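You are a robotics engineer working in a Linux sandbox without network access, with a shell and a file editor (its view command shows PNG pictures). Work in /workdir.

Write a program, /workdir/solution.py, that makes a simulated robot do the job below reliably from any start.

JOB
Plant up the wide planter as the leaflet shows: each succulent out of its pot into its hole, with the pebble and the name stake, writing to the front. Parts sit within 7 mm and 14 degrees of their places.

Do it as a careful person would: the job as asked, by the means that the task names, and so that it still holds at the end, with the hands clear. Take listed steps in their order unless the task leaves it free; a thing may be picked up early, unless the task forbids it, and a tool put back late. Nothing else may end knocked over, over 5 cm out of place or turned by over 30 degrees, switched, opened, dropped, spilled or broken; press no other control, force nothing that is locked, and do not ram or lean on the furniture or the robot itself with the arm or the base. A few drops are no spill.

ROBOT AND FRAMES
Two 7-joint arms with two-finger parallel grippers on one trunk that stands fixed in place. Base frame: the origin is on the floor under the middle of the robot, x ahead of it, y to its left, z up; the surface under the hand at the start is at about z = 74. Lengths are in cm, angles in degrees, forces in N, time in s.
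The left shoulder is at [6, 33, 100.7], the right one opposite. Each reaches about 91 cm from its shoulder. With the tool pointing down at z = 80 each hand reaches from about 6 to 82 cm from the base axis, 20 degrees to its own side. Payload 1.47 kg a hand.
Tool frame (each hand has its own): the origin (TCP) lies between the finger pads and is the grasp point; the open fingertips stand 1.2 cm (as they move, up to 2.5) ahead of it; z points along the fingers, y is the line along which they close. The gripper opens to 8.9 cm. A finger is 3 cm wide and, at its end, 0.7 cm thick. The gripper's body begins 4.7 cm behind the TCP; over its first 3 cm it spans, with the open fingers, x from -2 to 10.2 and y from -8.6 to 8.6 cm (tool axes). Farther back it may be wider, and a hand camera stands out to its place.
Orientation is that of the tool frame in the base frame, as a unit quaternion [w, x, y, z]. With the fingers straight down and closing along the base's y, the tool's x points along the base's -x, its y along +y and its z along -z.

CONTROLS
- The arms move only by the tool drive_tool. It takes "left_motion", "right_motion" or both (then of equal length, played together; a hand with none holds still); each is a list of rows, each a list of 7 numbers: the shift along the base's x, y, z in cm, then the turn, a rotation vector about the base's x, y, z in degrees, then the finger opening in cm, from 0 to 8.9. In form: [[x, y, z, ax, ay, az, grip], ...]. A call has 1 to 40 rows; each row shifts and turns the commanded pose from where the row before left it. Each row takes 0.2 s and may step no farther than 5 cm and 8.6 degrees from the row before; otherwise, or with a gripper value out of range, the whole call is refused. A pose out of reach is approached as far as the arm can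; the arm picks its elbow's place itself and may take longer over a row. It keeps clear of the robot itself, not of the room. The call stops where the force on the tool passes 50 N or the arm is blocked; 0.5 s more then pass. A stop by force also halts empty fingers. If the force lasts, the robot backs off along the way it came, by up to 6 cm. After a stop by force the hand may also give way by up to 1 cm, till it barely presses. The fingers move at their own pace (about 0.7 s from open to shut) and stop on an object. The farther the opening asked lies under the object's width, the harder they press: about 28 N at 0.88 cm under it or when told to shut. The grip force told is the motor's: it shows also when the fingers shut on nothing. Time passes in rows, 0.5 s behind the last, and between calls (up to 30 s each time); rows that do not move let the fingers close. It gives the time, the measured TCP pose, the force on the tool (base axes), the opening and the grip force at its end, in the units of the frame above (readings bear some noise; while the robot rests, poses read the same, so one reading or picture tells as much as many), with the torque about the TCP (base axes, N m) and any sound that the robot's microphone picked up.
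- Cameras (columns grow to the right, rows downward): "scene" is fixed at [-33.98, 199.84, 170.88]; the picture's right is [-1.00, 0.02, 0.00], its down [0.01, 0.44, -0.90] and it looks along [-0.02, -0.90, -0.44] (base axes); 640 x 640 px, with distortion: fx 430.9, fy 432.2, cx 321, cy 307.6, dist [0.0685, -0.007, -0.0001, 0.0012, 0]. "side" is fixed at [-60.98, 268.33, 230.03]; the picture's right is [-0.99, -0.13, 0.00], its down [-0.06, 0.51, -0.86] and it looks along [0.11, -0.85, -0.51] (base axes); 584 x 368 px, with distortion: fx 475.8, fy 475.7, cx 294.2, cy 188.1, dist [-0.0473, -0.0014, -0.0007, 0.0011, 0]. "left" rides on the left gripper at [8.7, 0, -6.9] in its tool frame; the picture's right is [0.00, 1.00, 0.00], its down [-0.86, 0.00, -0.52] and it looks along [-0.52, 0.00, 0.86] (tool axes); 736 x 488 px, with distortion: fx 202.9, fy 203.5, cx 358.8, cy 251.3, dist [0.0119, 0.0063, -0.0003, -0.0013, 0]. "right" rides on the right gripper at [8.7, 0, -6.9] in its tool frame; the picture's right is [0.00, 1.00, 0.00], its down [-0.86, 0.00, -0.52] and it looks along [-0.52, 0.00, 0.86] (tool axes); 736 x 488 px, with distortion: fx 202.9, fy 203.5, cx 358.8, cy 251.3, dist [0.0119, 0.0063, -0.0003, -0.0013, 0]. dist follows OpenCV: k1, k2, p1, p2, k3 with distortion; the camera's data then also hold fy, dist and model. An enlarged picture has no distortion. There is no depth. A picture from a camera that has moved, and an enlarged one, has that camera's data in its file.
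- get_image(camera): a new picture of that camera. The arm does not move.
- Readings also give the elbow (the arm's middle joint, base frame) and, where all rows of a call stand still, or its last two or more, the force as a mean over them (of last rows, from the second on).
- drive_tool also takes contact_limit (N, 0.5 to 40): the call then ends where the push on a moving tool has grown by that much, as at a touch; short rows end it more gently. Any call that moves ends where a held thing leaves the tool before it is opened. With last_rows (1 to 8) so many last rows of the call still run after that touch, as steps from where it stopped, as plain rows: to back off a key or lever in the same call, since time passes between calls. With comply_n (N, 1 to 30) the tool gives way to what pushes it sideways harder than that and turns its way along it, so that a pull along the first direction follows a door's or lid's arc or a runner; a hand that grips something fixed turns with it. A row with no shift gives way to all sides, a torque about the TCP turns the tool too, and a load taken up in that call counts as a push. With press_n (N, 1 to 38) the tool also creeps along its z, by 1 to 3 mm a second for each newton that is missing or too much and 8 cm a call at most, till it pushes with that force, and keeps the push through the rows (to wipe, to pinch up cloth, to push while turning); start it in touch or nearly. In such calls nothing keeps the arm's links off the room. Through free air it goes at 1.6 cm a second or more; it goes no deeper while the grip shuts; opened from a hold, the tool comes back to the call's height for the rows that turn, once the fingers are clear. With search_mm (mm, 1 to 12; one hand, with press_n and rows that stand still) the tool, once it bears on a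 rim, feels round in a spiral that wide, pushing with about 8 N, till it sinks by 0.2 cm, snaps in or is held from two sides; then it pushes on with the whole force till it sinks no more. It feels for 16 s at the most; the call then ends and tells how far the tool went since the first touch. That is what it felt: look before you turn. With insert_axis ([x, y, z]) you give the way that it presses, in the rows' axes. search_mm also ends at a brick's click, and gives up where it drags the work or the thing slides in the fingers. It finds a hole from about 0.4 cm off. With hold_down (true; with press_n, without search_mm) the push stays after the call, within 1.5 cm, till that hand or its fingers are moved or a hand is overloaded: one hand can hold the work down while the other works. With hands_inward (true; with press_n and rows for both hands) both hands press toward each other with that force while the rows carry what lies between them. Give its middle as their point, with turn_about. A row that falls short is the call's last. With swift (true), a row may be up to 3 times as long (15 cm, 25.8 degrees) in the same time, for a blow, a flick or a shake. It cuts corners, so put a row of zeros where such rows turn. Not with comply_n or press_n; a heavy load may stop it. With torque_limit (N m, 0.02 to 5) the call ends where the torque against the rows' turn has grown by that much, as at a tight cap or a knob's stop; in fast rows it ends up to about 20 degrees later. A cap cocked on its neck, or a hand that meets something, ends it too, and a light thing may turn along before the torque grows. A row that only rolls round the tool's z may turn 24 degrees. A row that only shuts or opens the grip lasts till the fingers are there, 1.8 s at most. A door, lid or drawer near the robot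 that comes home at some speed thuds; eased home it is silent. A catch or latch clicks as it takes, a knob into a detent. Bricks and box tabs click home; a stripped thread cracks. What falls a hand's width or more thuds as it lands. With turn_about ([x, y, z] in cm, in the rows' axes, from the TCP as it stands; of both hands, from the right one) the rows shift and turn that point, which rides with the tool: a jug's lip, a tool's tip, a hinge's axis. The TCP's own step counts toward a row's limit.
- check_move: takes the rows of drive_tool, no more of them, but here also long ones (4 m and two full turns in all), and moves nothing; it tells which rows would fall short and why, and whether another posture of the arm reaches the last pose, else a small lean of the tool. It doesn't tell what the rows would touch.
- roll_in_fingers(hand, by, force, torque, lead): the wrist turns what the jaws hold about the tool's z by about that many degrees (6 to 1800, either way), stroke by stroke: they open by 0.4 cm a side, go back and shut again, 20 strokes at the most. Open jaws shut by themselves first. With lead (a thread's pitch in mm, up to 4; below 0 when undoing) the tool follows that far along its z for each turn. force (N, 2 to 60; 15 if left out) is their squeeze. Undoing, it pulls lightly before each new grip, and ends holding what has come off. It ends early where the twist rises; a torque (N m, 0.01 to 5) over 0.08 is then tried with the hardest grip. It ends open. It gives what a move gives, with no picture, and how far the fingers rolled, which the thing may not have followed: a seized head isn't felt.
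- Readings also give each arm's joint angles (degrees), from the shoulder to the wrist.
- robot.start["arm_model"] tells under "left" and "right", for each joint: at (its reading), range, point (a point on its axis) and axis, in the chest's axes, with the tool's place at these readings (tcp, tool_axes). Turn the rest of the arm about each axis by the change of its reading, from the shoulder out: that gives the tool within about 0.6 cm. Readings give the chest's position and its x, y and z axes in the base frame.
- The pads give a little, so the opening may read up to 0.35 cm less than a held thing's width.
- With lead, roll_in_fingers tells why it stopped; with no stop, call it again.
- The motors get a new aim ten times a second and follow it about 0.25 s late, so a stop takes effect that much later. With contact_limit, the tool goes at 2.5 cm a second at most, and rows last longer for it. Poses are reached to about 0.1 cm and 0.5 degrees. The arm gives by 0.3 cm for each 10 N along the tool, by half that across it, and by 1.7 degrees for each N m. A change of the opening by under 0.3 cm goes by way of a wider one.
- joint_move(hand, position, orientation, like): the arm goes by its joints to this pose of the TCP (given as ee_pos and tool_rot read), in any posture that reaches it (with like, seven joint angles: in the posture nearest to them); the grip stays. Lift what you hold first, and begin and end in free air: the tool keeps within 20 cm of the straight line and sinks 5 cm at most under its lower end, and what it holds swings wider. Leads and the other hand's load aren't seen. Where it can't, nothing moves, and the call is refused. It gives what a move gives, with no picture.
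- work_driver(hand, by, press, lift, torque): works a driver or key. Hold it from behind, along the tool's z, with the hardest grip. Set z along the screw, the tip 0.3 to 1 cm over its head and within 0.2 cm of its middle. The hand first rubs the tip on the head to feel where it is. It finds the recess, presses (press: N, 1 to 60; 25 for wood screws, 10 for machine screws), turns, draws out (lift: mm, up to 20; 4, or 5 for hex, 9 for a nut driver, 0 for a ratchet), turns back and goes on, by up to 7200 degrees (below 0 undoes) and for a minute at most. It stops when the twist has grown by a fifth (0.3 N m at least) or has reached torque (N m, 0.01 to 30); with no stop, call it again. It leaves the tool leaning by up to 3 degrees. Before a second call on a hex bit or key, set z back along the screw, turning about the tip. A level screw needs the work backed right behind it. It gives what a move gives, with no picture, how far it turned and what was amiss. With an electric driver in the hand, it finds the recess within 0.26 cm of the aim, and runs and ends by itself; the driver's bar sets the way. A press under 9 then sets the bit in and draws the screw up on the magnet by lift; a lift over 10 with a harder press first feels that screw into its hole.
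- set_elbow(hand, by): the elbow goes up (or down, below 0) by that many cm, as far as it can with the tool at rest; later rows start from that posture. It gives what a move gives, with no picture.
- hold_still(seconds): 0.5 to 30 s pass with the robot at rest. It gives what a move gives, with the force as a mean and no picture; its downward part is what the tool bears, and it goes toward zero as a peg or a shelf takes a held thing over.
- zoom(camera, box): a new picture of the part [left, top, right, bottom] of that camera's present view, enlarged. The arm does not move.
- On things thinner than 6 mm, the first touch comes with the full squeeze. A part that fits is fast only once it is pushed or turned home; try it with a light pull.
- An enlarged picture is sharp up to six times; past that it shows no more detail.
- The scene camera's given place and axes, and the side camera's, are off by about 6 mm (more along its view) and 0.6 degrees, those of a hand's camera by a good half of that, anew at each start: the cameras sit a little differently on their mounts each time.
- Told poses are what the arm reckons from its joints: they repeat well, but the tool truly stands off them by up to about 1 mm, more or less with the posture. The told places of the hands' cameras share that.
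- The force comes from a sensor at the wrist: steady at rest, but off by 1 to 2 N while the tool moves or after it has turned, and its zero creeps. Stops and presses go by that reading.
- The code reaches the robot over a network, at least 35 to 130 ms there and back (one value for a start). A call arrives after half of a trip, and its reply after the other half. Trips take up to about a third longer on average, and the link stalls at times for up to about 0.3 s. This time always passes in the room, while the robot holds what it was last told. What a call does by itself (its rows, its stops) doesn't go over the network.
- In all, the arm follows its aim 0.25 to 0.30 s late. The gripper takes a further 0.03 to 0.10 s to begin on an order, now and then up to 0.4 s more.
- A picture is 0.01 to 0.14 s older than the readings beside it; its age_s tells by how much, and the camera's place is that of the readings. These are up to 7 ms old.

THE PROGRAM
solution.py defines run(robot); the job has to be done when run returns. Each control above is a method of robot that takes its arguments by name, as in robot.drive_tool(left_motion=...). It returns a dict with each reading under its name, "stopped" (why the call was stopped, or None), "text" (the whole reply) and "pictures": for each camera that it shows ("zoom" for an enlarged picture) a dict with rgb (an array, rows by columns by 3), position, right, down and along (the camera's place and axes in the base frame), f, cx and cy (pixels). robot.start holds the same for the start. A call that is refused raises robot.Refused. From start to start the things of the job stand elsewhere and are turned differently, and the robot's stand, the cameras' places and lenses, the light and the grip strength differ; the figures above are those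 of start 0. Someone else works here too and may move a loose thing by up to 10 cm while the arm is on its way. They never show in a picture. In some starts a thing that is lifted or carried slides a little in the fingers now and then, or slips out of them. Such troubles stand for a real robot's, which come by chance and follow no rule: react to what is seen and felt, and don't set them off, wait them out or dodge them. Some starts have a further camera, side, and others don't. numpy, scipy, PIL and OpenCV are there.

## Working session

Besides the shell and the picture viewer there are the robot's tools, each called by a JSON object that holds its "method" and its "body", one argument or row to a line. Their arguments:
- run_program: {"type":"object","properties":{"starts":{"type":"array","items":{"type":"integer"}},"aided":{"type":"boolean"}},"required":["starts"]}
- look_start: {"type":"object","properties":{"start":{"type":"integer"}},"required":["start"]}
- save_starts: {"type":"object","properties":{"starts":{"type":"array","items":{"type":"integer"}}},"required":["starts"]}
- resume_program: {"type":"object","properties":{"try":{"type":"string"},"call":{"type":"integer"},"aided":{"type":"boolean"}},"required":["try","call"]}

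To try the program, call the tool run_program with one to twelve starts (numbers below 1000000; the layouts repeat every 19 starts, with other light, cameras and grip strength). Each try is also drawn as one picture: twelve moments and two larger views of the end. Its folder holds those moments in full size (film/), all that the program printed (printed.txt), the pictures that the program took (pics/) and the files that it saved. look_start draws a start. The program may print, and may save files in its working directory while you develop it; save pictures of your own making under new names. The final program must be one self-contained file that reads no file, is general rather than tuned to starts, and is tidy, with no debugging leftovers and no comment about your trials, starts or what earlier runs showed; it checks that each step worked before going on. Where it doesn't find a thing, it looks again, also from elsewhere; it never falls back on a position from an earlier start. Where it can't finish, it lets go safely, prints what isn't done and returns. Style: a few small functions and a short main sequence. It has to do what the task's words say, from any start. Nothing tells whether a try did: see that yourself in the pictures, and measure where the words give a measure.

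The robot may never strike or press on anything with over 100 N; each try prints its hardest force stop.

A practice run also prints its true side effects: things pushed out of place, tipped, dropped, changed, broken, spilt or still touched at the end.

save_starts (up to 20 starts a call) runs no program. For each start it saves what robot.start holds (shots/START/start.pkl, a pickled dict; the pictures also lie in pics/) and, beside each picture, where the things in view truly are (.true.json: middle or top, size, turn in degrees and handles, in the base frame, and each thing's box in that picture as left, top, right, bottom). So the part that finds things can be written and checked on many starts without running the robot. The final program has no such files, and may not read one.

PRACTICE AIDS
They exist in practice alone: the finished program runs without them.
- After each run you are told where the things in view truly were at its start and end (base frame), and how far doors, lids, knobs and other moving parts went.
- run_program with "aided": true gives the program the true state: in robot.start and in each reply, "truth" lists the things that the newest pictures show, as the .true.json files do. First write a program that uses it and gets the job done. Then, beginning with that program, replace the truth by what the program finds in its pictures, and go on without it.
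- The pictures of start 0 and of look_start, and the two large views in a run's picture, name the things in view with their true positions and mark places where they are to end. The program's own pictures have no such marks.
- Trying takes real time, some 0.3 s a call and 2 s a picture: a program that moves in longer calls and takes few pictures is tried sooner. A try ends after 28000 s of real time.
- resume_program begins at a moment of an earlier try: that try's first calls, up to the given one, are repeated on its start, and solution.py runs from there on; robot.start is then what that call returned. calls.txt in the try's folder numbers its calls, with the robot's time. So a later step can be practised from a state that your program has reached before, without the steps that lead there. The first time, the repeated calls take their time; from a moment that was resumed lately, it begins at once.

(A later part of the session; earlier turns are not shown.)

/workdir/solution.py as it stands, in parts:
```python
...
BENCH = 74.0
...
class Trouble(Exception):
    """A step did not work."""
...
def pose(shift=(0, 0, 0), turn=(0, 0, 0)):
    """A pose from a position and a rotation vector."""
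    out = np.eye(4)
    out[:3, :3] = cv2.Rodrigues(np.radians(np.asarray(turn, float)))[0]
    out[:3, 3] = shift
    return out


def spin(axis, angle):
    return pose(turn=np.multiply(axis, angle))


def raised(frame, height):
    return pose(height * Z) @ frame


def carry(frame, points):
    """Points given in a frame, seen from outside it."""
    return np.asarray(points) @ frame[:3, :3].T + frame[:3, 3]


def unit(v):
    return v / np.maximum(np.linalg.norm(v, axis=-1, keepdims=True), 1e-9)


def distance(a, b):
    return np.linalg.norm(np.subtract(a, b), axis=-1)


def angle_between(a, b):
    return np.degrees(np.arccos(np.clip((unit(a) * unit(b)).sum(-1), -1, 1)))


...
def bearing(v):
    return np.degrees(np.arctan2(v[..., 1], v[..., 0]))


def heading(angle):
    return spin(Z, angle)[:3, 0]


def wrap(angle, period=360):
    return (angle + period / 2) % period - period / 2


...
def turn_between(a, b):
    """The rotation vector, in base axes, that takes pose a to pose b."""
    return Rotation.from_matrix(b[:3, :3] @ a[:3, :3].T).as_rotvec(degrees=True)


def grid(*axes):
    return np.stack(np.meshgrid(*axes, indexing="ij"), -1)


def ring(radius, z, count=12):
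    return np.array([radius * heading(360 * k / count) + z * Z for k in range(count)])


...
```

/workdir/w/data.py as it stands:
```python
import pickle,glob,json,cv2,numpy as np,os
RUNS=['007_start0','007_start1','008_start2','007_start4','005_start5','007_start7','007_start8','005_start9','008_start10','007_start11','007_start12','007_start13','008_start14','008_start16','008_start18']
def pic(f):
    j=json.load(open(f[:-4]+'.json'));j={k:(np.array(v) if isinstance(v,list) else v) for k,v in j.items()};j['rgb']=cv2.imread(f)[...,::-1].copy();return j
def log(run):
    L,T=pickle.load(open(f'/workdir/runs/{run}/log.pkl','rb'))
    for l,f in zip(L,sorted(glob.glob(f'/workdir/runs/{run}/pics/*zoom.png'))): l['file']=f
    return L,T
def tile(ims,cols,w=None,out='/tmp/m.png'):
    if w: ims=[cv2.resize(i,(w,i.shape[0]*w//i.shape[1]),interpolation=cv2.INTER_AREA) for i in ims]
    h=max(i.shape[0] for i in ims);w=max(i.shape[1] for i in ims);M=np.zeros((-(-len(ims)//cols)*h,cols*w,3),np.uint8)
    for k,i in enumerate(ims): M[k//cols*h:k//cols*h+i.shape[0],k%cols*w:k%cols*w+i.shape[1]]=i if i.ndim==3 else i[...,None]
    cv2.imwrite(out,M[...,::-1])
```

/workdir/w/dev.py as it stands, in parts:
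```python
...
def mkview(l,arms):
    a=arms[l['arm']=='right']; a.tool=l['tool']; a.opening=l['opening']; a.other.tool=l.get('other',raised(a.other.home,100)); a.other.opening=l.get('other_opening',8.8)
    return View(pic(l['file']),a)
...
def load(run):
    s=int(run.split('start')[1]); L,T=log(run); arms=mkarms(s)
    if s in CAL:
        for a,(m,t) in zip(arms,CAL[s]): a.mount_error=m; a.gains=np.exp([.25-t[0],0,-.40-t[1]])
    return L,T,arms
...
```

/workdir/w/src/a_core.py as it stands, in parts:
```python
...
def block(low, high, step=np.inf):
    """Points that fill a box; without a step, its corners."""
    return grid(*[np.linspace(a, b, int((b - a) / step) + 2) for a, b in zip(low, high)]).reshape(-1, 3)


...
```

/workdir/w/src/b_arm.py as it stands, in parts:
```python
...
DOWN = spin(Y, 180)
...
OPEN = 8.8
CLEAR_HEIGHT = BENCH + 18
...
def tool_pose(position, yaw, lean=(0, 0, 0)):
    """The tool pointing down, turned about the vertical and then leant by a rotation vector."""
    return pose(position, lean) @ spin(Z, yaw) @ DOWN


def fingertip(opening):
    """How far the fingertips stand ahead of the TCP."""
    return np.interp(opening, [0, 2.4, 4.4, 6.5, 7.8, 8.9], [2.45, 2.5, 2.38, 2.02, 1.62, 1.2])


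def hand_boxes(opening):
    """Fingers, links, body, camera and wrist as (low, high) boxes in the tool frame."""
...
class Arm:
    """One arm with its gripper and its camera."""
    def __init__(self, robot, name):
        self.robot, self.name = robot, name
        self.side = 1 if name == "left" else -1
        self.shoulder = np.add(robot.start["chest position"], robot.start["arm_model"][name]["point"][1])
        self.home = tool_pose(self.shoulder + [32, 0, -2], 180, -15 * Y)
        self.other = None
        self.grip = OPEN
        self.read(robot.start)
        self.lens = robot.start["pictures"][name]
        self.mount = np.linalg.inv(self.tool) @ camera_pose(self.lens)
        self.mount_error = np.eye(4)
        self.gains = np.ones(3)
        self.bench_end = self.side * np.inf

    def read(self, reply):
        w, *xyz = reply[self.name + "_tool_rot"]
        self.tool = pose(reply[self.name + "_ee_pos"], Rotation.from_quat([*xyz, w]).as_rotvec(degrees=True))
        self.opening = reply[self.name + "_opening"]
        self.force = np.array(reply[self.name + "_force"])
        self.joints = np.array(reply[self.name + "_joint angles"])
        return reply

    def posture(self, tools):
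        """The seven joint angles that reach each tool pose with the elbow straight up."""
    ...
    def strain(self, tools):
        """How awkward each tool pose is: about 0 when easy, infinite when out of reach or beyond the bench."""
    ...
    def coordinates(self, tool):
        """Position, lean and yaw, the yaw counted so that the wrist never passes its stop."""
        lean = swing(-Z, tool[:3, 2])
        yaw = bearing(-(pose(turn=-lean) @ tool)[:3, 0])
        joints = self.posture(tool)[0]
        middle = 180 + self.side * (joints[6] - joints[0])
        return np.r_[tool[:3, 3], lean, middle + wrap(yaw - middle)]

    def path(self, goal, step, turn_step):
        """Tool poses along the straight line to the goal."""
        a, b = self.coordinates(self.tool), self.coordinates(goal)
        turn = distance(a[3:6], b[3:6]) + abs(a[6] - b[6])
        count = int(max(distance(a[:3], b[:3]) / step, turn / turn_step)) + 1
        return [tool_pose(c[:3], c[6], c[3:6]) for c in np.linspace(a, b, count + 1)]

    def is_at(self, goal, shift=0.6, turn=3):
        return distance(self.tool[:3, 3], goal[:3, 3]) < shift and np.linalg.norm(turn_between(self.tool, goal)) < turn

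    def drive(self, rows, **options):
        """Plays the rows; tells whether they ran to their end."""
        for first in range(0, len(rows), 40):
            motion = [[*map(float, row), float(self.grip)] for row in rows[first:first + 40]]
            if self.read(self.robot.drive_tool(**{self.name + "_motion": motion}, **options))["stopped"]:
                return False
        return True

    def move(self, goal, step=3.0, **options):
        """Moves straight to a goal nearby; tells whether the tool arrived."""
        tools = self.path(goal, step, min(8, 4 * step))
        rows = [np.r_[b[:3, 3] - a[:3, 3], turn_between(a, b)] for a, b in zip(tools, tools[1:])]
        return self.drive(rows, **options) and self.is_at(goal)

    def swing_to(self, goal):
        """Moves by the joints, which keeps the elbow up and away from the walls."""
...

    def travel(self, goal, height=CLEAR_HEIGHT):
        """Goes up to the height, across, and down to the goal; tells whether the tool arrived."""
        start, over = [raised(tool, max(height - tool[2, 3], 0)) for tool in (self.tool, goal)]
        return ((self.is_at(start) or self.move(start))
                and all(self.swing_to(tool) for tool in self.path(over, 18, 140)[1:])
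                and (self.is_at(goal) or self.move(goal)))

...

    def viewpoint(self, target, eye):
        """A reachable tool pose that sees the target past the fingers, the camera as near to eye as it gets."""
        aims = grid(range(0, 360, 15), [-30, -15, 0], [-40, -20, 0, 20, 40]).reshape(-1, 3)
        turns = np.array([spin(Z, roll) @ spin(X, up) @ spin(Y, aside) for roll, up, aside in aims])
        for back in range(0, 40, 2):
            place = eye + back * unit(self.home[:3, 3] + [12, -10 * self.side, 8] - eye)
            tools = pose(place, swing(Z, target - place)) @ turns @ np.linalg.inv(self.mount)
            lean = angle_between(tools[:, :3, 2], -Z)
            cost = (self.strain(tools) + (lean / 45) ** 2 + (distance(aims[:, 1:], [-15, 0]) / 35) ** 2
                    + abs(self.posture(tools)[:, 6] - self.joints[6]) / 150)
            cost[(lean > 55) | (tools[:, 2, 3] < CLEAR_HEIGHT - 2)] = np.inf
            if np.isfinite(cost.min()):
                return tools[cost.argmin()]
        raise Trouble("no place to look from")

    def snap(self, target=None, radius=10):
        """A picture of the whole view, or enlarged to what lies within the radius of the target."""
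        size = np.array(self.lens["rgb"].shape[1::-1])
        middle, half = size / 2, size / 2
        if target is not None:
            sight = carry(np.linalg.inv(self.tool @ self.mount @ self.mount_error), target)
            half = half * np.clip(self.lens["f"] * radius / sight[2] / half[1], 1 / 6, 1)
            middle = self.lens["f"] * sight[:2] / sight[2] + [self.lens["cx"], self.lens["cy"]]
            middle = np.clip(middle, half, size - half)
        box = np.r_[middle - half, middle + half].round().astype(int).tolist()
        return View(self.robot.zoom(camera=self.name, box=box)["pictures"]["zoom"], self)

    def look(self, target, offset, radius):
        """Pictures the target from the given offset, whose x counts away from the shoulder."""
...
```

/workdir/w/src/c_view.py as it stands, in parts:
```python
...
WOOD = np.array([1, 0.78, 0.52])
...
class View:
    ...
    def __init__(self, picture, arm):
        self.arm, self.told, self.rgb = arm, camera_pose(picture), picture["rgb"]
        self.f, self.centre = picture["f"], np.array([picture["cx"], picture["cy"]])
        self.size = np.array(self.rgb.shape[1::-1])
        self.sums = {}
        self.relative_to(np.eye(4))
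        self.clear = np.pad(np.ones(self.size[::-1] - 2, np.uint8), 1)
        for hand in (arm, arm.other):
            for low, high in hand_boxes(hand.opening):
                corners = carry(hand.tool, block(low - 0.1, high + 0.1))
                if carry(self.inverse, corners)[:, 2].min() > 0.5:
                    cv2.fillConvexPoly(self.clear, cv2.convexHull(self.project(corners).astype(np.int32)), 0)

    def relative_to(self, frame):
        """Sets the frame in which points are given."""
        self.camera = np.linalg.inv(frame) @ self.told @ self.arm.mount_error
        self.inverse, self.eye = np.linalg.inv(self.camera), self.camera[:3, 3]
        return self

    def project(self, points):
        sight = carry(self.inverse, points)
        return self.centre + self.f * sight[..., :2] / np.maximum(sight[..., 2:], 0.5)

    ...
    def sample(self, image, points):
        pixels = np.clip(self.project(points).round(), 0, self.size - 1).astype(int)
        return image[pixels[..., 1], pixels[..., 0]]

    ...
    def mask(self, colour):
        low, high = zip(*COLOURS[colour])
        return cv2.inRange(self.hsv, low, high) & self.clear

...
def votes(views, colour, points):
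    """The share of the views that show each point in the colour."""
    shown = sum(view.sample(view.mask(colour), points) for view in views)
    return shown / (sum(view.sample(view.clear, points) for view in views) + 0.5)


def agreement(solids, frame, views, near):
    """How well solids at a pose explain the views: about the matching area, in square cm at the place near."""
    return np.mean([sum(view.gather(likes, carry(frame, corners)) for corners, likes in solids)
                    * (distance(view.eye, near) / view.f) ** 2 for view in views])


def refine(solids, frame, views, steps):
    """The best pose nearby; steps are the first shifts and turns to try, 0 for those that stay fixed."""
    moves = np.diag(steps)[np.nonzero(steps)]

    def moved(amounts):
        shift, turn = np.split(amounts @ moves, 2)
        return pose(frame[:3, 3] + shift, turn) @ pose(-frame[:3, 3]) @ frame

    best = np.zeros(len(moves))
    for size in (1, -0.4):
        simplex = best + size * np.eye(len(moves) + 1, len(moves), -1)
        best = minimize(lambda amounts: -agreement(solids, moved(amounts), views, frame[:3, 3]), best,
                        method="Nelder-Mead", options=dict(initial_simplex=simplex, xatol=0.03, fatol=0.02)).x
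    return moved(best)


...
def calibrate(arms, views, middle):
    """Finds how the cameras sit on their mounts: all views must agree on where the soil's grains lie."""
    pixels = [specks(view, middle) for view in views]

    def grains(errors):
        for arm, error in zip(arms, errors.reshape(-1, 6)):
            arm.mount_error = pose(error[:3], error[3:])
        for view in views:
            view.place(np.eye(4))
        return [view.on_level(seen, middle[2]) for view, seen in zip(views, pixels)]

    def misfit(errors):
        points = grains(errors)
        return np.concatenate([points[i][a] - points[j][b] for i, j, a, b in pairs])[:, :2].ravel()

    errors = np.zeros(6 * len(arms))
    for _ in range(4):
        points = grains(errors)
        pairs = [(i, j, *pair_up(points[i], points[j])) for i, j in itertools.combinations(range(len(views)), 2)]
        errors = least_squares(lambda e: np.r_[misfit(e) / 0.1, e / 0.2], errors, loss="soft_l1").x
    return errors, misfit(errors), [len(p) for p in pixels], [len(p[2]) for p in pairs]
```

View /tmp/m.png

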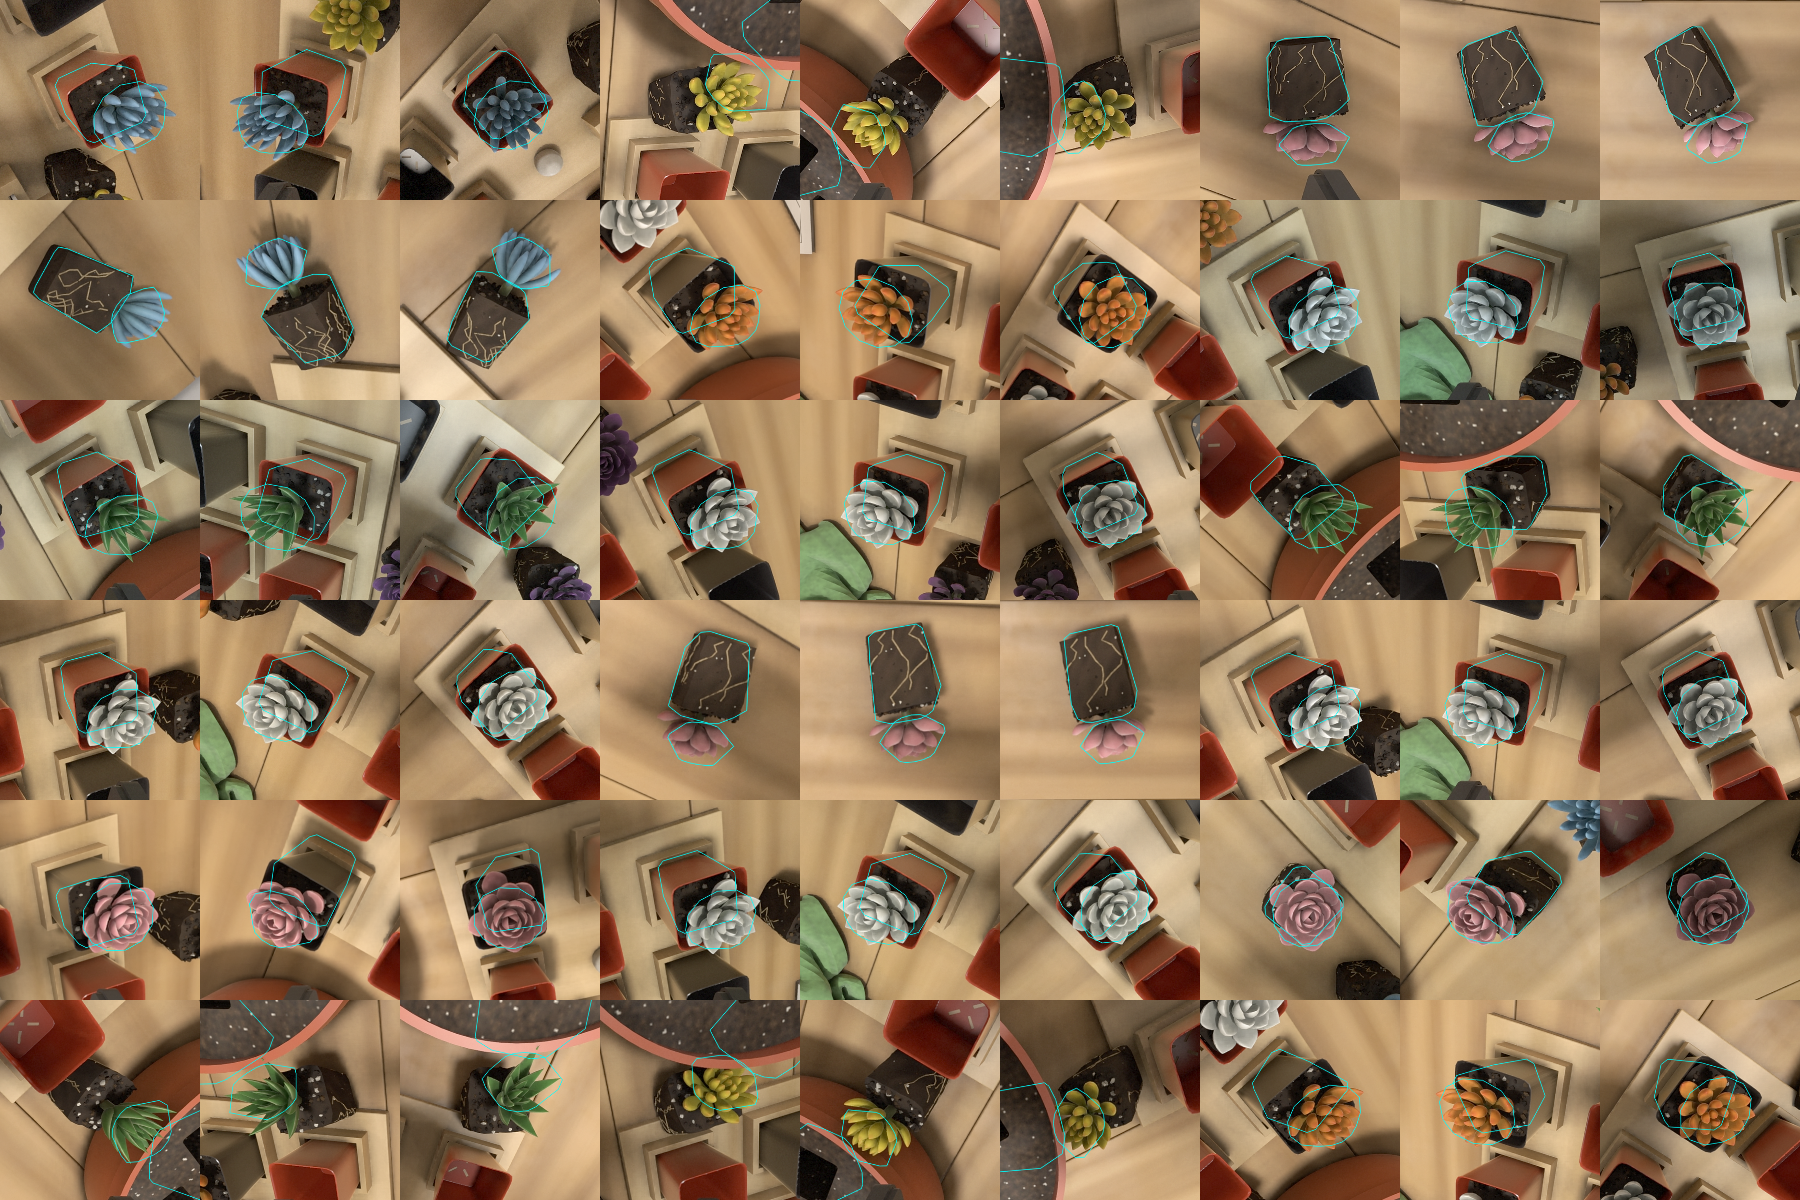

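```bash
cd /workdir/w && python - <<'E'
s=open('src/b_arm.py').read()
a=s.index('    def travel'); b=s.index('    def viewpoint')
s=s[:a]+'''    def travel(self, goal):
        """Goes up to a clear height, across, and down to the goal."""
        height = CLEAR_HEIGHT + (5 if self.holds() else 0)
        start, over = [raised(tool, max(height - tool[2, 3], 0)) for tool in (self.tool, goal)]
        if not ((self.is_at(start) or self.move(start, 1.5))
                and all(self.swing_to(tool) for tool in self.path(over, 18, 50)[1:])
                and (self.is_at(goal) or self.move(goal, contact_limit=6))):
            raise Trouble(f"the {self.name} hand was stopped on its way")

    def set_grip(self, opening):
        self.grip = min(opening, OPEN)
        self.drive([np.zeros(6)])

    def holds(self):
        return self.grip == 0 and self.opening > 1

    def park(self):
        """Goes out of the other arm's way."""
        if not self.is_at(self.home) and not self.holds():
            self.travel(self.home)

'''+s[b:]
s=s.replace('''            cost[(lean > 55) | (tools[:, 2, 3] < CLEAR_HEIGHT - 2)] = np.inf
''','''            cost[(lean > 55) | (tools[:, 2, 3] < CLEAR_HEIGHT) | (tools[:, 0, 3] > self.back)
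                 | (distance(tools[:, :3, 3], self.other.tool[:3, 3]) < 22)] = np.inf
''').replace('''        self.bench_end = self.side * np.inf
''','''        self.bench_end, self.back = self.shoulder[1] + 18 * self.side, self.shoulder[0] + 60
''').replace('def snap(self, target=None, radius=10):','def snap(self, target, radius):')
a=s.index('        """A picture of the whole view'); b=s.index('        box = np.r_')
s=s[:a]+'''        """A picture, enlarged to what lies within the radius of the target."""
        size = np.array(self.lens["rgb"].shape[1::-1])
        sight = carry(np.linalg.inv(self.tool @ self.mount @ self.mount_error), target)
        half = size * np.clip(self.lens["f"] * radius / sight[2] / size[1], 1 / 12, 1 / 2)
        middle = np.clip(self.lens["f"] * sight[:2] / sight[2] + [self.lens["cx"], self.lens["cy"]], half, size - half)
'''+s[b:]
open('src/b_arm.py','w').write(s.rstrip()+'\n')

s=open('src/c_view.py').read()
s=s.replace('''                corners = carry(hand.tool, block(low - 0.1, high + 0.1))
                if carry(self.inverse, corners)[:, 2].min() > 0.5:
                    cv2.fillConvexPoly(self.clear, cv2.convexHull(self.project(corners).astype(np.int32)), 0)
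''','''                self.hide(carry(hand.tool, block(low - 0.1, high + 0.1)))

    def hide(self, corners):
        """Leaves a convex body's outline out of all that follows."""
        if carry(self.inverse, corners)[:, 2].min() > 0.5:
            cv2.fillConvexPoly(self.clear, cv2.convexHull(self.project(corners).astype(np.int32)), 0)
''').replace('view.place(np.eye(4))','view.relative_to(np.eye(4))').replace('''    return errors, misfit(errors), [len(p) for p in pixels], [len(p[2]) for p in pairs]
''','''    left_over = misfit(errors)
    if len(left_over) < 60 * len(pairs) or np.median(abs(left_over)) > 0.12:
        raise Trouble("the views of the soil do not agree")
''')
s=s.replace('def refine(solids, frame, views, steps):','def refine(solids, frame, views, steps):')
open('src/c_view.py','w').write('\n'+s if not s.startswith('\n\n') else s)
E
cat > src/d_parts.py <<'E'


# ---------------------------------------------------------------- the kit

SOIL, RIM, RIM_INSIDE, RIM_OUTSIDE = 6.6, 7.9, 12.5, 13.1
ROOT_DEPTH = 6.8
SLIDE, UPRIGHT, FREE = [0.4, 0.4, 0.4, 0, 0, 0], [0.5, 0.5, 0.5, 0, 0, 20], [0.5, 0.5, 0.5, 8, 8, 15]


def chamfered(*levels):
    """A tapering square body from the half width, corner cut and height above the root's foot at each level."""
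    outlines = [[[half, half - cut, z - ROOT_DEPTH], [half, cut - half, z - ROOT_DEPTH]] for half, cut, z in levels]
    return np.vstack([carry(spin(Z, yaw), np.vstack(outlines)) for yaw in (0, 90, 180, 270)])


def grasps(yaws):
    """Tool poses round an origin, at the yaws and tilted about the line along which the fingers close."""
    return np.array([spin(Z, yaw) @ DOWN @ spin(Y, tilt) @ pose(-0.8 * Z) for yaw in yaws for tilt in range(-90, 91, 10)])


def attitudes(step, period):
    """Orientations from upright to lying, about a step apart."""
    leans = [lean for tilt in range(0, 100, step) for lean in ring(tilt, 0, 1 + int(360 * heading(tilt)[1] / step))]
    return [pose(turn=lean) @ spin(Z, yaw) for lean in leans for yaw in range(0, period, 30)]


# A solid is a convex body's corners, with weights for the colours that are expected and not expected on it.
PLANTER = [(ring(RIM_OUTSIDE, RIM, 60), {"red": 1, "wood": -1}), (ring(RIM_INSIDE, RIM, 60), {"red": -1, "wood": 1}),
           (block([-13.05, -2, RIM - 0.5], [-12.4, 2, RIM]), {"pale": 1, "red": -1})]
ROOT_BALL = (chamfered((1.8, 0.45, 0), (2.11, 0.42, 4.5), (1.6, 0.5, 5)),
             {"dark": 1, "wood": -1, "pale": -0.3, "red": -0.2})
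POT = (chamfered((2.1, 0.3, 1), (2.55, 0.3, 5.5)), {"dark": 0.9, "red": 0.9, "wood": -0.7})
PALE = {"pale": 1, "wood": -1, "dark": -0.5, "red": -0.5}


class Part:
    """A part of the kit. Its frame has its origin where it is gripped, and z up when it is in place."""

    turns, grip_depth = [0], 1.8

    def __init__(self, name, x, y):
        self.name = name
        self.seat = pose([x, y, SOIL - self.sinks + self.foot])
        self.frame = None
        self.done = False

    def corners(self, frame):
        return carry(frame, np.vstack([corners for corners, _ in self.solids]))

    def coloured(self):
        return [(corners, likes) for corners, likes in self.solids if likes.get(self.colour) == 1]

    def cover(self, frame, views):
        """The share of the part that shows in its colour where the pose puts it."""
        points = carry(frame, np.vstack([corners + k * (corners.mean(0) - corners)
                                         for corners, _ in self.coloured() for k in (0.2, 0.4, 0.6, 0.8)]))
        shown = sum(view.sample(view.mask(self.colour), points).sum() for view in views)
        return shown / (sum(view.sample(view.clear, points).sum() for view in views) + 1)

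    def fit(self, views, point):
        """The pose near a point that explains the views best."""
        frames = sorted(pose(point) @ self.attitudes, key=lambda frame: -agreement(self.solids, frame, views, point))
        return max((refine(self.solids, frame, views, self.freedom) for frame in frames[:3]),
                   key=lambda frame: agreement(self.solids, frame, views, point))

    def accept(self, frame, views):
        """Takes a fitted pose as the one in which the part rests."""
        self.frame = frame


class Plant(Part):
    foot, sinks, radius, opening = ROOT_DEPTH, 4.4, 2.0, 6.6
    turns, freedom, attitudes, grasps = [0, 90, 180, 270], FREE, attitudes(22, 90), grasps(range(0, 360, 15))

    def __init__(self, name, x, y, colour, height):
        super().__init__(name, x, y)
        top = height - ROOT_DEPTH - 0.15
        rosette = np.vstack([ring(1.2, -0.9), ring(2.2, 0.4 * top - 0.5), ring(1.2, top)])
        self.colour, self.solids = colour, [(rosette, {colour: 1, "wood": -0.5, "red": -0.2, "dark": -0.2}), ROOT_BALL]

    def accept(self, frame, views):
        """A plant that is still in its pot stands upright, and the fingers must stay above the pot."""
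        point, in_pot = frame[:3, 3], [self.solids[0], POT]
        upright = refine(in_pot, pose(point), views, UPRIGHT)
        potted = agreement(in_pot, upright, views, point) > agreement(self.solids, frame, views, point)
        self.frame, self.grip_depth = (upright, 1.05) if potted else (frame, Part.grip_depth)


class Stake(Part):
    foot, sinks, radius, opening = 8.45, 3.0, 1.0, 6.0
    colour, freedom, attitudes, grasps = "pale", FREE, attitudes(15, 180), grasps([0, 180])
    solids = [(block([-0.15, -2.2, -1.15], [0.15, 2.2, 1.15]), PALE),
              (np.r_[block([-0.15, -0.6, -7.4], [0.15, 0.6, -1.15]), block([-0.15, -0.3, -foot], [0.15, 0.3, -8])], PALE)]

    def writing(self, frame, views):
        """Above 0 where the writing is on the frame's front, below 0 where it is on the back."""
        plate = carry(frame, block([0, -1.6, -0.6], [0, 1.6, 0.6], 0.06))
        facing = np.array([unit(frame[:3, 3] - view.eye) @ frame[:3, 0] for view in views])
        ink = np.array([np.log1p(view.sample(view.rgb, plate)[:, 0].astype(float)).std() for view in views])
        return facing ** 3 @ (np.minimum(ink, 0.1) - 0.05)

    def accept(self, frame, views):
        self.frame = frame if self.writing(frame, views) > 0 else frame @ spin(Z, 180)


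class Pebble(Part):
    foot, sinks, radius, opening = 1.1, 0.5, 1.0, 3.8
    colour, freedom, attitudes, grasps = "pale", SLIDE, [np.eye(4)], grasps(range(0, 360, 15))
    solids = [(np.vstack([ring(1.2 * np.cos(a), 1.1 * np.sin(a)) for a in np.linspace(-1.3, 1.3, 7)]), PALE)]


def leaflet():
    """The parts in the order of the leaflet's steps, with their places: x to the planter's back, y to its left."""
    back_row = [Plant("purple aeonium", 6.6, -3.6, "purple", 8.3), Plant("blue chalk senecio", 6.6, 3.6, "blue", 9.0)]
    middle_row = [Plant("white ghost plant", 0, -7.3, "white", 8.4), Plant("dwarf aloe", 0, 0, "green", 9.0),
                  Plant("golden sedum", 0, 7.3, "golden", 8.4)]
    last_step = [Stake("name stake", 10.7, 0), Pebble("river pebble", -10.6, 0),
                 Plant("coppertone sedum", -6.6, -3.6, "copper", 8.4), Plant("pink echeveria", -6.6, 3.6, "pink", 8.3)]
    return back_row + middle_row + last_step
E
cat > src/e_scene.py <<'E'


# ---------------------------------------------------------------- finding things

CELL = 0.5
SPACE = grid(np.arange(20, 100, CELL), np.arange(-80, 80, CELL), BENCH + np.arange(0, 15, 1.0))
GROUND = SPACE[:, :, 0]
CLOSE_LOOKS = [[-15, 0, 22], [5, 16, 22], [0, 0, 26], [5, -16, 22]]


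def cells(points):
    """The row and column of the ground's cell under each point."""
    return np.clip(((points - GROUND[0, 0])[..., :2] / CELL).round(), 0, np.array(GROUND.shape[:2]) - 1).astype(np.int32)


def footprint(corners, margin):
    """The cells under a convex body and within the margin of it."""
    outline = cv2.convexHull(cells(corners[:, None] + ring(margin, 0)).reshape(-1, 2)[:, ::-1].copy())
    return cv2.fillConvexPoly(np.zeros(GROUND.shape[:2], np.uint8), outline, 1) > 0


class Scene:
    """What is known of the bench and the things on it."""

    def __init__(self, robot):
        self.arms = left, right = Arm(robot, "left"), Arm(robot, "right")
        left.other, right.other = right, left
        self.parts = leaflet()
        self.planter, self.on_bench, self.overview, self.surveys = None, None, [], 0
        self.filled = np.ones(SPACE.shape[:3], bool)

    def arm_near(self, point):
        return min(self.arms, key=lambda arm: (arm.holds(), distance(arm.shoulder, point)))

    def survey(self):
        """Pictures the whole bench, each time from other places, and finds its colour and its ends."""
        self.overview = []
        for arm in self.arms:
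            middle = np.array([arm.shoulder[0] + 50, 0.8 * arm.shoulder[1], BENCH])
            offsets = carry(pose(-6 * X, 50 * self.surveys * Z), ring(16, 36, 3)) * [-1, arm.side, 1]
            views = [arm.look(middle, offset, 60) for offset in offsets]
            front = middle + block([-22, -20, 0], [-8, 20, 0], 1)
            colours = np.vstack([view.sample(view.rgb, front)[view.sample(view.clear, front) > 0] for view in views]) + 2.0
            arm.gains = WOOD / np.median(colours / colours[:, 1:2], axis=0)
            self.overview += views
        self.surveys += 1
        patches, _ = ndimage.label(ndimage.binary_opening(votes(self.overview, "wood", GROUND) > 0.3, np.ones((5, 5))))
        wood = GROUND[np.isin(patches, 1 + np.flatnonzero(np.bincount(patches.ravel())[1:] > 1500))]
        if len(wood) == 0:
            raise Trouble("the bench is not to be seen")
        self.on_bench = ((GROUND >= wood.min(0)) & (GROUND <= wood.max(0))).all(2)
        for arm in self.arms:
            arm.bench_end = arm.side * (arm.side * wood[:, 1]).max()
        self.carve(self.overview)

    def carve(self, views):
        """Space counts as filled unless some view shows bare wood through it."""
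        seen = sum(view.sample(view.clear, SPACE) for view in views) >= 3
        self.filled = (self.filled | seen) & (votes(views, "wood", SPACE) == 0)

    def find_planter(self):
        """Finds the planter's red rim in the overview, then its exact place and its front mark from close by."""
        red, wood = [votes(self.overview, colour, GROUND + RIM * Z) for colour in ("red", "wood")]
        radius = distance(grid(*2 * [np.arange(-14, 14.1, CELL)]), 0)
        rim, inside = abs(radius - RIM_INSIDE - 0.3) < 0.5, radius < RIM_INSIDE - 1.5
        match = cv2.filter2D(red, -1, rim / rim.sum()) - cv2.filter2D(red + wood, -1, inside / inside.sum())
        if match.max() < 0.2:
            raise Trouble("the planter is not to be seen")
        middle = GROUND.reshape(-1, 3)[match.argmax()]
        for arm in self.arms:
            arm.back = middle[0] + RIM_OUTSIDE + 7
        views = [arm.look(middle + SOIL * Z, offset, 16) for arm in self.arms[::-1] for offset in CLOSE_LOOKS]
        if self.planter is None:
            calibrate(self.arms, views, middle + SOIL * Z)
            self.carve([view.relative_to(np.eye(4)) for view in self.overview])
        frame = max((pose(middle, yaw * Z) for yaw in range(0, 360, 6)),
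                    key=lambda frame: agreement(PLANTER[2:], frame, views, middle))
        self.planter = refine(PLANTER, frame, views, [0.4, 0.4, 0, 0, 0, 3])

    def in_planter(self, points, radius=RIM_INSIDE):
        return distance(points[..., :2], self.planter[:2, 3]) < radius

    def patches(self, part, views, area):
        """The places within an area where the views agree on a patch of the part's colour and size, best first."""
        share = votes(views, part.colour, SPACE).astype(np.float32) ** 2
        inner, outer = [cv2.GaussianBlur(share, (0, 0), k * part.radius / CELL) for k in (0.5, 2.5)]
        strength = (inner - 2 * outer) * (area & self.on_bench)[..., None]
        peaks = (strength == ndimage.maximum_filter(strength, (9, 9, 7))) & (strength > max(0.4 * strength.max(), 0.03))
        places = SPACE[peaks][np.argsort(-strength[peaks])]
        taken = footprint(carry(self.planter, PLANTER[2][0]), 0.7)
        for other in self.parts:
            if other.done:
                taken |= footprint(other.corners(self.planter @ other.seat), 1)
        return places[~taken[tuple(cells(places).T)]]

    def find_near(self, part, point):
        """Looks closely round a point; tells whether the part is there."""
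        arm = self.arm_near(point)
        views = [arm.look(point, offset, 13) for offset in CLOSE_LOOKS]
        self.carve(views)
        places = self.patches(part, views, distance(GROUND[..., :2], point[:2]) < 6)[:3]
        if len(places) and not self.in_planter(places[0]):
            for view in views:
                view.hide(carry(self.planter, PLANTER[1][0]))
        for place in places:
            frame = part.fit(views, place)
            if part.cover(frame, views) > 0.6:
                part.accept(frame, views)
                return True
        return False

    def find(self, part):
        """Finds a part where it was last seen or else anywhere on the bench."""
        if part.frame is not None and self.find_near(part, part.frame[:3, 3]):
            return
        for attempt in range(3):
            if attempt or part.frame is not None:
                self.survey()
            if any(self.find_near(part, place) for place in self.patches(part, self.overview, True)[:2 + attempt]):
                return
        raise Trouble("it is nowhere to be seen")

    def is_seated(self, part, views):
        """Whether the views show the part in its place."""
        seat = self.planter @ part.seat
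        frame = refine(part.coloured(), seat, views, SLIDE)
        return (distance(frame[:3, 3], seat[:3, 3]) < 0.7 and part.cover(frame, views) > 0.5
                and (not isinstance(part, Stake) or part.writing(frame, views) > 0))

    def heights(self, part):
        """How high each cell of the bench is built up by anything but the part."""
        heights = np.where(self.filled, SPACE[..., 2], BENCH).max(2)
        heights = ndimage.grey_opening(heights, 2)
        heights[footprint(part.corners(part.frame), 1)] = BENCH
        heights[self.in_planter(GROUND, RIM_OUTSIDE)] = BENCH + RIM
        heights[self.in_planter(GROUND)] = BENCH + SOIL
        for other in self.parts:
            if other.done:
                corners = other.corners(self.planter @ other.seat)
                heights[footprint(corners, 0.2)] = corners[:, 2].max() + 0.5
        return heights

    def free_spot(self, part):
        """A bare place on the bench that both hands reach."""
        room = ndimage.distance_transform_edt(self.heights(part) < BENCH + 1) * CELL
        merit = np.minimum(room, 12) - 0.25 * distance(GROUND[..., :2], [self.arms[0].shoulder[0] + 34, 0])
        return GROUND.reshape(-1, 3)[merit.argmax()]
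E
cat > src/f_work.py <<'E'


# ---------------------------------------------------------------- planning

def effort(arm, part, tools, heights):
    """How bad each tool pose is for taking up or setting down: awkward, leaning or close to other things."""
    lean = angle_between(tools[:, :3, 2], -Z)
    cost = arm.strain(tools) + 0.3 * arm.strain(raised(tools, 14)) + (lean / 35) ** 2 + (tools[:, 2, 1] / 0.2) ** 2
    cost[lean > 75] = np.inf
    hand = np.vstack([block(low, high, 1.6) for low, high in hand_boxes(part.opening)])
    usable = np.isfinite(cost)
    points = hand @ tools[usable, :3, :3].transpose(0, 2, 1) + tools[usable, None, :3, 3]
    under = tuple(np.moveaxis(cells(points), -1, 0))
    for width, gap, weight in (1, 0, 0.5), (3, 0, 0.15), (5, 0.3, 0.04):
        depth = ndimage.maximum_filter(heights, width)[under] + gap - points[..., 2]
        cost[usable] += weight * depth.clip(0, 1).sum(1)
    return cost


def destinations(scene, part):
    """Where a part may go next, with a penalty: its place or, to be gripped anew, standing or lying on the bench."""
    places = [(scene.planter @ part.seat @ spin(Z, turn), 0) for turn in part.turns]
    spot = scene.free_spot(part)
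    if not isinstance(part, Stake):
        places += [(pose(spot + part.foot * Z, yaw * Z), 3) for yaw in range(0, 360, 30)]
    if isinstance(part, Plant):
        places += [(pose(spot + 2.5 * Z, yaw * Z) @ spin(Y, -86) @ spin(Z, roll), 9)
                   for yaw in (-45, 0, 45) for roll in range(0, 360, 30)]
    return places


def choose_grasp(scene, part, tried):
    """The arm and tool pose that take the part up and bring it on with the least effort."""
    heights = np.where(scene.on_bench, scene.heights(part), BENCH)
    level, bottom = part.frame[2, 3], max(part.corners(part.frame)[:, 2].min(), BENCH)
    floor = max(level - part.grip_depth, bottom + 0.4 * (level - bottom))
    tools = part.frame @ part.grasps
    lowest = tools[:, 2, 3] + fingertip(part.opening - 2) * tools[:, 2, 2] - 1.5 * abs(tools[:, 2, 0])
    tools[:, 2, 3] += np.maximum(floor - lowest, 0)
    held = np.linalg.inv(part.frame) @ tools
    options = []
    for arm in scene.arms:
        cost = effort(arm, part, tools, heights)
        for tool in tried:
            cost += 3 * (abs(tools[:, :3, 1] @ tool[:3, 1]) > 0.9) * (distance(tools[:, :3, 3], tool[:3, 3]) < 2)
        usable = np.isfinite(cost)
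        if usable.any():
            cost[usable] += np.min([effort(arm, part, goal @ held[usable], heights) + penalty
                                    for goal, penalty in destinations(scene, part)], axis=0)
        options.append((cost.min(), arm, tools[cost.argmin()]))
    cost, arm, tool = min(options, key=lambda option: option[0])
    if not np.isfinite(cost):
        raise Trouble("it is out of reach")
    return arm, tool


def choose_goal(scene, part, arm, grasp):
    """The best of the destinations for a part that is held with the tool at the pose grasp in the part's frame."""
    goals, penalties = map(np.array, zip(*destinations(scene, part)))
    cost = effort(arm, part, goals @ grasp, np.where(scene.on_bench, scene.heights(part), BENCH)) + penalties
    if not np.isfinite(cost.min()):
        raise Trouble("it sits too askew in the fingers")
    return goals[cost.argmin()]


# ---------------------------------------------------------------- handling

def pick_up(arm, part, tool):
    """Grips the part, after a last look that it still is where it was."""
    arm.other.park()
    arm.set_grip(part.opening)
    arm.travel(raised(tool, max(CLEAR_HEIGHT - tool[2, 3], 5)))
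    if part.cover(part.frame, [arm.snap(part.frame[:3, 3], 9)]) < 0.45:
        raise Trouble("it has moved")
    arm.move(raised(tool, 2), contact_limit=4)
    if not arm.move(tool, 0.3, contact_limit=3) and not arm.is_at(tool, 0.8):
        raise Trouble("the fingers met something")
    arm.set_grip(0)
    if not arm.holds():
        raise Trouble("the fingers shut on nothing")


def inspect(scene, part, arm, grasp):
    """Holds the part low over the bare bench for both cameras; gives the tool's pose in the part's frame."""
    spot = scene.free_spot(part) + (part.foot + 4) * Z
    tools = pose(spot) @ Plant.grasps
    cost = (effort(arm, part, tools, np.where(scene.on_bench, scene.heights(part) + 2, BENCH))
            + (angle_between(tools[:, :3, :3] @ grasp[2, :3], Z) / 35) ** 2
            + abs(arm.posture(tools)[:, 6] - arm.joints[6]) / 200)
    arm.travel(tools[cost.argmin()])
    expected = arm.tool @ np.linalg.inv(grasp)
    middle = part.corners(expected).mean(0)
    views = [arm.other.look(middle, [-28, arm.side * aside, 22], 8) for aside in (-20, 8)] + [arm.snap(middle, 8)]
    arm.other.park()
    frame = refine(part.solids, expected, views, part.freedom)
    if part.cover(frame, views) < 0.45:
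        raise Trouble("it does not show in the fingers")
    return np.linalg.inv(frame) @ arm.tool


def let_go(arm):
    arm.set_grip(arm.opening + 1.2)
    arm.move(raised(arm.tool, max(CLEAR_HEIGHT - arm.tool[2, 3], 6)), 1.5)


def insert(arm, part, tool):
    """Lowers the part into its hole, feeling for it nearby if it lands on the soil; tells whether it went in."""
    for shift in [0, 0, 0], 0.13 * X, -0.13 * X, 0.26 * X, -0.26 * X:
        seated = pose(shift) @ tool
        arm.move(raised(seated, part.sinks + 0.5), contact_limit=4)
        arm.move(raised(seated, -0.6), 0.2, contact_limit=3)
        if not arm.holds():
            raise Trouble("it left the fingers")
        if arm.tool[2, 3] - tool[2, 3] < max(0.4 * part.sinks, 0.7):
            return True
        arm.move(raised(seated, max(part.sinks, arm.tool[2, 3] - tool[2, 3]) + 0.5), 1)
    return False


def bring(scene, part, arm):
    """Takes a held part to its place or to the bench; tells whether it went to its place."""
    grasp = np.linalg.inv(part.frame) @ arm.tool
    for _ in range(3):
        grasp = inspect(scene, part, arm, grasp)
        goal = choose_goal(scene, part, arm, grasp)
        if not scene.in_planter(goal[:3, 3]):
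            arm.travel(raised(goal @ grasp, 1.5))
            arm.move(raised(goal @ grasp, -1), 0.2, contact_limit=3)
            break
        arm.travel(raised(goal @ grasp, part.sinks + 4))
        if insert(arm, part, goal @ grasp):
            break
    else:
        raise Trouble("it does not go in")
    let_go(arm)
    part.frame = goal
    return scene.in_planter(goal[:3, 3])


def free_hands(scene, part):
    """Sets whatever a hand still holds down on the bench, and lifts the hands clear."""
    for arm in scene.arms:
        if arm.holds():
            spot = tool_pose(scene.free_spot(part) + 3 * Z, arm.coordinates(arm.tool)[6])
            arm.travel(raised(spot, 10))
            arm.move(spot, 0.4, contact_limit=3)
        if arm.grip == 0:
            let_go(arm)


def install(scene, part):
    """Works on one part until it is seen in its place."""
    tried = []
    for _ in range(8):
        try:
            scene.find(part)
            arm, tool = choose_grasp(scene, part, tried)
            tried.append(tool)
            pick_up(arm, part, tool)
            if bring(scene, part, arm):
                part.done = scene.is_seated(part, [arm.look(part.frame[:3, 3], offset, 13) for offset in CLOSE_LOOKS[:3]])
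                if part.done:
                    return
        except Trouble as trouble:
            print(f"{part.name}: {trouble}")
            free_hands(scene, part)


def run(robot):
    scene = Scene(robot)
    for arm in scene.arms:
        arm.swing_to(arm.home)
    scene.survey()
    scene.find_planter()
    for part in scene.parts:
        install(scene, part)
    for arm in scene.arms:
        arm.park()
    missing = [part.name for part in scene.parts if not part.done]
    print("Not done: " + ", ".join(missing) if missing else "All parts are in place.")
E
cat > debug.py <<'E'


# ---- DEBUG
import pickle, time, sys
LOG, T = [], {}
np.set_printoptions(precision=2, suppress=True)
FH = open('dbg.txt', 'w')
def dbg(*a): print(len(LOG), *a, file=FH, flush=True)
def _err(part, F):
    t = T.get(part.name)
    if not t: return '%s tilt %.0f' % (F[:3, 3], angle_between(F[:3, 2], Z))
    return '%s err %s tilt %.0f/%d yaw %.0f' % (F[:3, 3].round(1), carry(F, [0, 0, t['size'][2] / 2 - part.foot]) - t['centre'], angle_between(F[:3, 2], Z), t['tilt'], wrap(bearing(F[:3, 0]) - t['yaw'] - 90, 360 if 'stake' in part.name else 90))
def _wrap(owner, name, after):
    f = getattr(owner, name) if owner else globals()[name]
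    def g(*a, **k):
        try: r = f(*a, **k)
        except Trouble as e: dbg('!!', name, e); raise
        after(r, *a); return r
    if owner: setattr(owner, name, g)
    else: globals()[name] = g
def _tag():
    f = sys._getframe(); names = []
    while f: names.append(f.f_code.co_name); part = f.f_locals.get('part'); f = f.f_back; names += ['@' + part.name] if isinstance(part, Part) else []
    return next((n for n in names if n in ('survey', 'find_planter', 'find_near', 'pick_up', 'inspect', 'bring', 'install', 'check_all', 'planter_stayed')), ''), next((n[1:] for n in names if n[0] == '@'), '')
_wrap(View, '__init__', lambda r, v, pic, arm: LOG.append(dict(tag=_tag()[0], part=_tag()[1], arm=arm.name, tool=arm.tool, opening=arm.opening, other=arm.other.tool, other_opening=arm.other.opening, T=dict(T))))
_wrap(Scene, 'survey', lambda r, s: dbg('survey ends', [a.bench_end for a in s.arms], [a.gains / a.gains[1] for a in s.arms]))
_wrap(Scene, 'find_planter', lambda r, s: dbg('planter', s.planter[:2, 3], round(bearing(s.planter[:3, 0]), 2), T.get('wide planter', {}).get('centre')))
_wrap(Part, 'cover', lambda r, p, F, vs: (LOG[-1].update(F=F, n=len(vs)), dbg('  cover %.2f' % r, _tag()[0], _err(p, F))))
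_wrap(Scene, 'find_near', lambda r, s, p, pt: dbg(p.name, 'near', pt, r, _err(p, p.frame) if r else '', p.grip_depth))
_wrap(Scene, 'is_seated', lambda r, s, p, vs: dbg('  seated', r, LOG[-1].get('F', np.eye(4))[:3, 3] - (s.planter @ p.seat)[:3, 3], T.get(p.name, {}).get('foot_top_z')))
_wrap(Stake, 'writing', lambda r, *a: dbg('  writing %.4f' % r))
_wrap(None, 'choose_grasp', lambda r, s, p, t: (LOG[-1].update(H=s.heights(p).astype(np.float16), pick=r[1]), dbg('  grasp', r[0].name, r[0].coordinates(r[1]).round(1), effort(r[0], p, r[1][None], np.where(s.on_bench, s.heights(p), BENCH)))))
_wrap(None, 'pick_up', lambda r, a, p, t: dbg('  gripped', a.opening))
_wrap(None, 'inspect', lambda r, s, p, a, g: dbg('  slid', (r @ np.linalg.inv(g))[:3, 3], turn_between(g, r).round(), a.opening))
_wrap(None, 'choose_goal', lambda r, s, p, a, g: dbg('  goal', a.coordinates(r @ g).round(1), effort(a, p, (r @ g)[None], np.where(s.on_bench, s.heights(p), BENCH))))
_wrap(None, 'insert', lambda r, a, p, t: dbg('  insert', r, a.tool[:3, 3] - t[:3, 3], a.force))
_wrap(None, 'bring', lambda *a: None)
_wrap(Scene, 'find', lambda *a: None)
SC = []
_wrap(Scene, '__init__', lambda r, s, robot: SC.append(s))
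_run = run
def run(robot):
    T.update({t['name']: t for t in robot.start.get('truth', [])})
    class P:
        start, Refused = robot.start, robot.Refused
        def __getattr__(s, k):
            def f(**kw):
                try: r = getattr(robot, k)(**kw)
                except robot.Refused as e: dbg('REFUSED', k, str(e)[:150]); raise
                T.update({t['name']: t for t in r.get('truth', [])})
                if r['stopped'] or 'out of reach' in r['text']:
                    h = kw.get('hand') or next(iter(kw)).split('_')[0]
                    dbg('    stop', k, kw.get('contact_limit'), r.get(h + '_ee_pos'), str(r['stopped'])[28:130], [l[-90:] for l in r['text'].split('\n') if 'reach' in l] or '')
                return r
            return f
    t0 = time.time()
    try: _run(P())
    finally:
        dbg('real', round(time.time() - t0), 'cpu', round(time.process_time()))
        s = SC[0]
        T['_cal'] = [(a.mount_error, a.gains) for a in s.arms]; T['_planter'] = s.planter
        pickle.dump((LOG, T), open('log.pkl', 'wb'))
E
cat > build.sh <<'E'
cd /workdir; if [ "$1" = final ]; then cat w/src/*.py > solution.py; else cat w/src/*.py w/debug.py > solution.py; fi; python -m py_compile solution.py; wc -l w/src/*.py | tail -1
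E
cat > t.py <<'E'
from dev import *
for run in RUNS[::2]:
    L,T,arms=load(run); c=np.array([*T['wide planter']['centre'][:2],74])
    vs=[mkview(l,arms) for l in L if l['tag']=='cal']
    t=time.time(); F=refine(PLANTER,pose(c+[.4,-.3,0],3*Z),vs,[.4,.4,0,0,0,3]); print(run,F[:3,3]-c,bearing(F[:3,0]).round(2),time.time()-t,end=' ')
    print(np.array([distance(refine(PLANTER[:2],F,[v],[.4,.4,0,0,0,0])[:3,3],c) for v in vs]))
    p=leaflet()[5]; vs=[mkview(l,arms) for l in L if l['tag']==p.name]; F=p.fit(vs,np.array(T[p.name]['centre'])+3*Z)
    plate = carry(F, block([0, -1.6, -0.6], [0, 1.6, 0.6], 0.06))
    print('  ',np.array([unit(F[:3, 3] - view.eye) @ F[:3, 0] for view in vs]),np.array([np.log1p(view.sample(view.rgb, plate)[:, 0].astype(float)).std() for view in vs]))
E
python t.py; sh build.sh
```

```text
007_start0 [-0.16  0.01  0.  ] -0.01 1.2220308780670166 [0.17 0.19 0.21 0.25 0.24 0.44 0.4  0.27 0.39 0.31]
   [ 0.31  0.56 -0.32] [0.32 0.39 0.05]
008_start2 [-0.2  0.   0. ] 0.22 0.7838218212127686 [0.29 0.26 0.06 0.08 0.03 0.25 0.24 0.09 0.17 0.1 ]
   [ 0.42  0.45 -0.33] [0.32 0.34 0.01]
005_start5 [-0.17 -0.03  0.  ] -0.04 1.1043064594268799 [0.24 0.24 0.33 0.2  0.24 0.41 0.32 0.17 0.32 0.33]
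   [ 0.48  0.38 -0.33] [0.52 0.51 0.01]
007_start8 [-0.21  0.05  0.  ] 0.32 1.062664270401001 [0.39 0.43 0.28 0.09 0.26 0.28 0.26 0.17 0.16 0.16]
   [ 0.31  0.57 -0.32] [0.26 0.35 0.01]
008_start10 [-0.1   0.02  0.  ] 0.06 1.3721678256988525 [0.17 0.2  0.07 0.09 0.16 0.17 0.13 0.15 0.1  0.09]
   [ 0.29  0.55 -0.32] [0.18 0.27 0.02]
007_start12 [-0.35 -0.1   0.  ] 0.01 1.0167992115020752 [0.42 0.34 0.03 0.24 0.09 0.36 0.42 0.1  0.2  0.27]
   [ 0.37  0.48 -0.32] [0.38 0.41 0.03]
008_start14 [-0.14  0.07  0.  ] 0.28 1.0426630973815918 [0.25 0.37 0.22 0.05 0.23 0.17 0.21 0.18 0.15 0.09]
   [ 0.32  0.55 -0.33] [0.19 0.27 0.03]
008_start18 [-0.12 -0.07  0.  ] 0.3 0.8065042495727539 [0.24 0.22 0.25 0.29 0.28 0.37 0.2  0.13 0.31 0.11]
   [ 0.27  0.56 -0.31] [0.17 0.27 0.02]
  882 total
```

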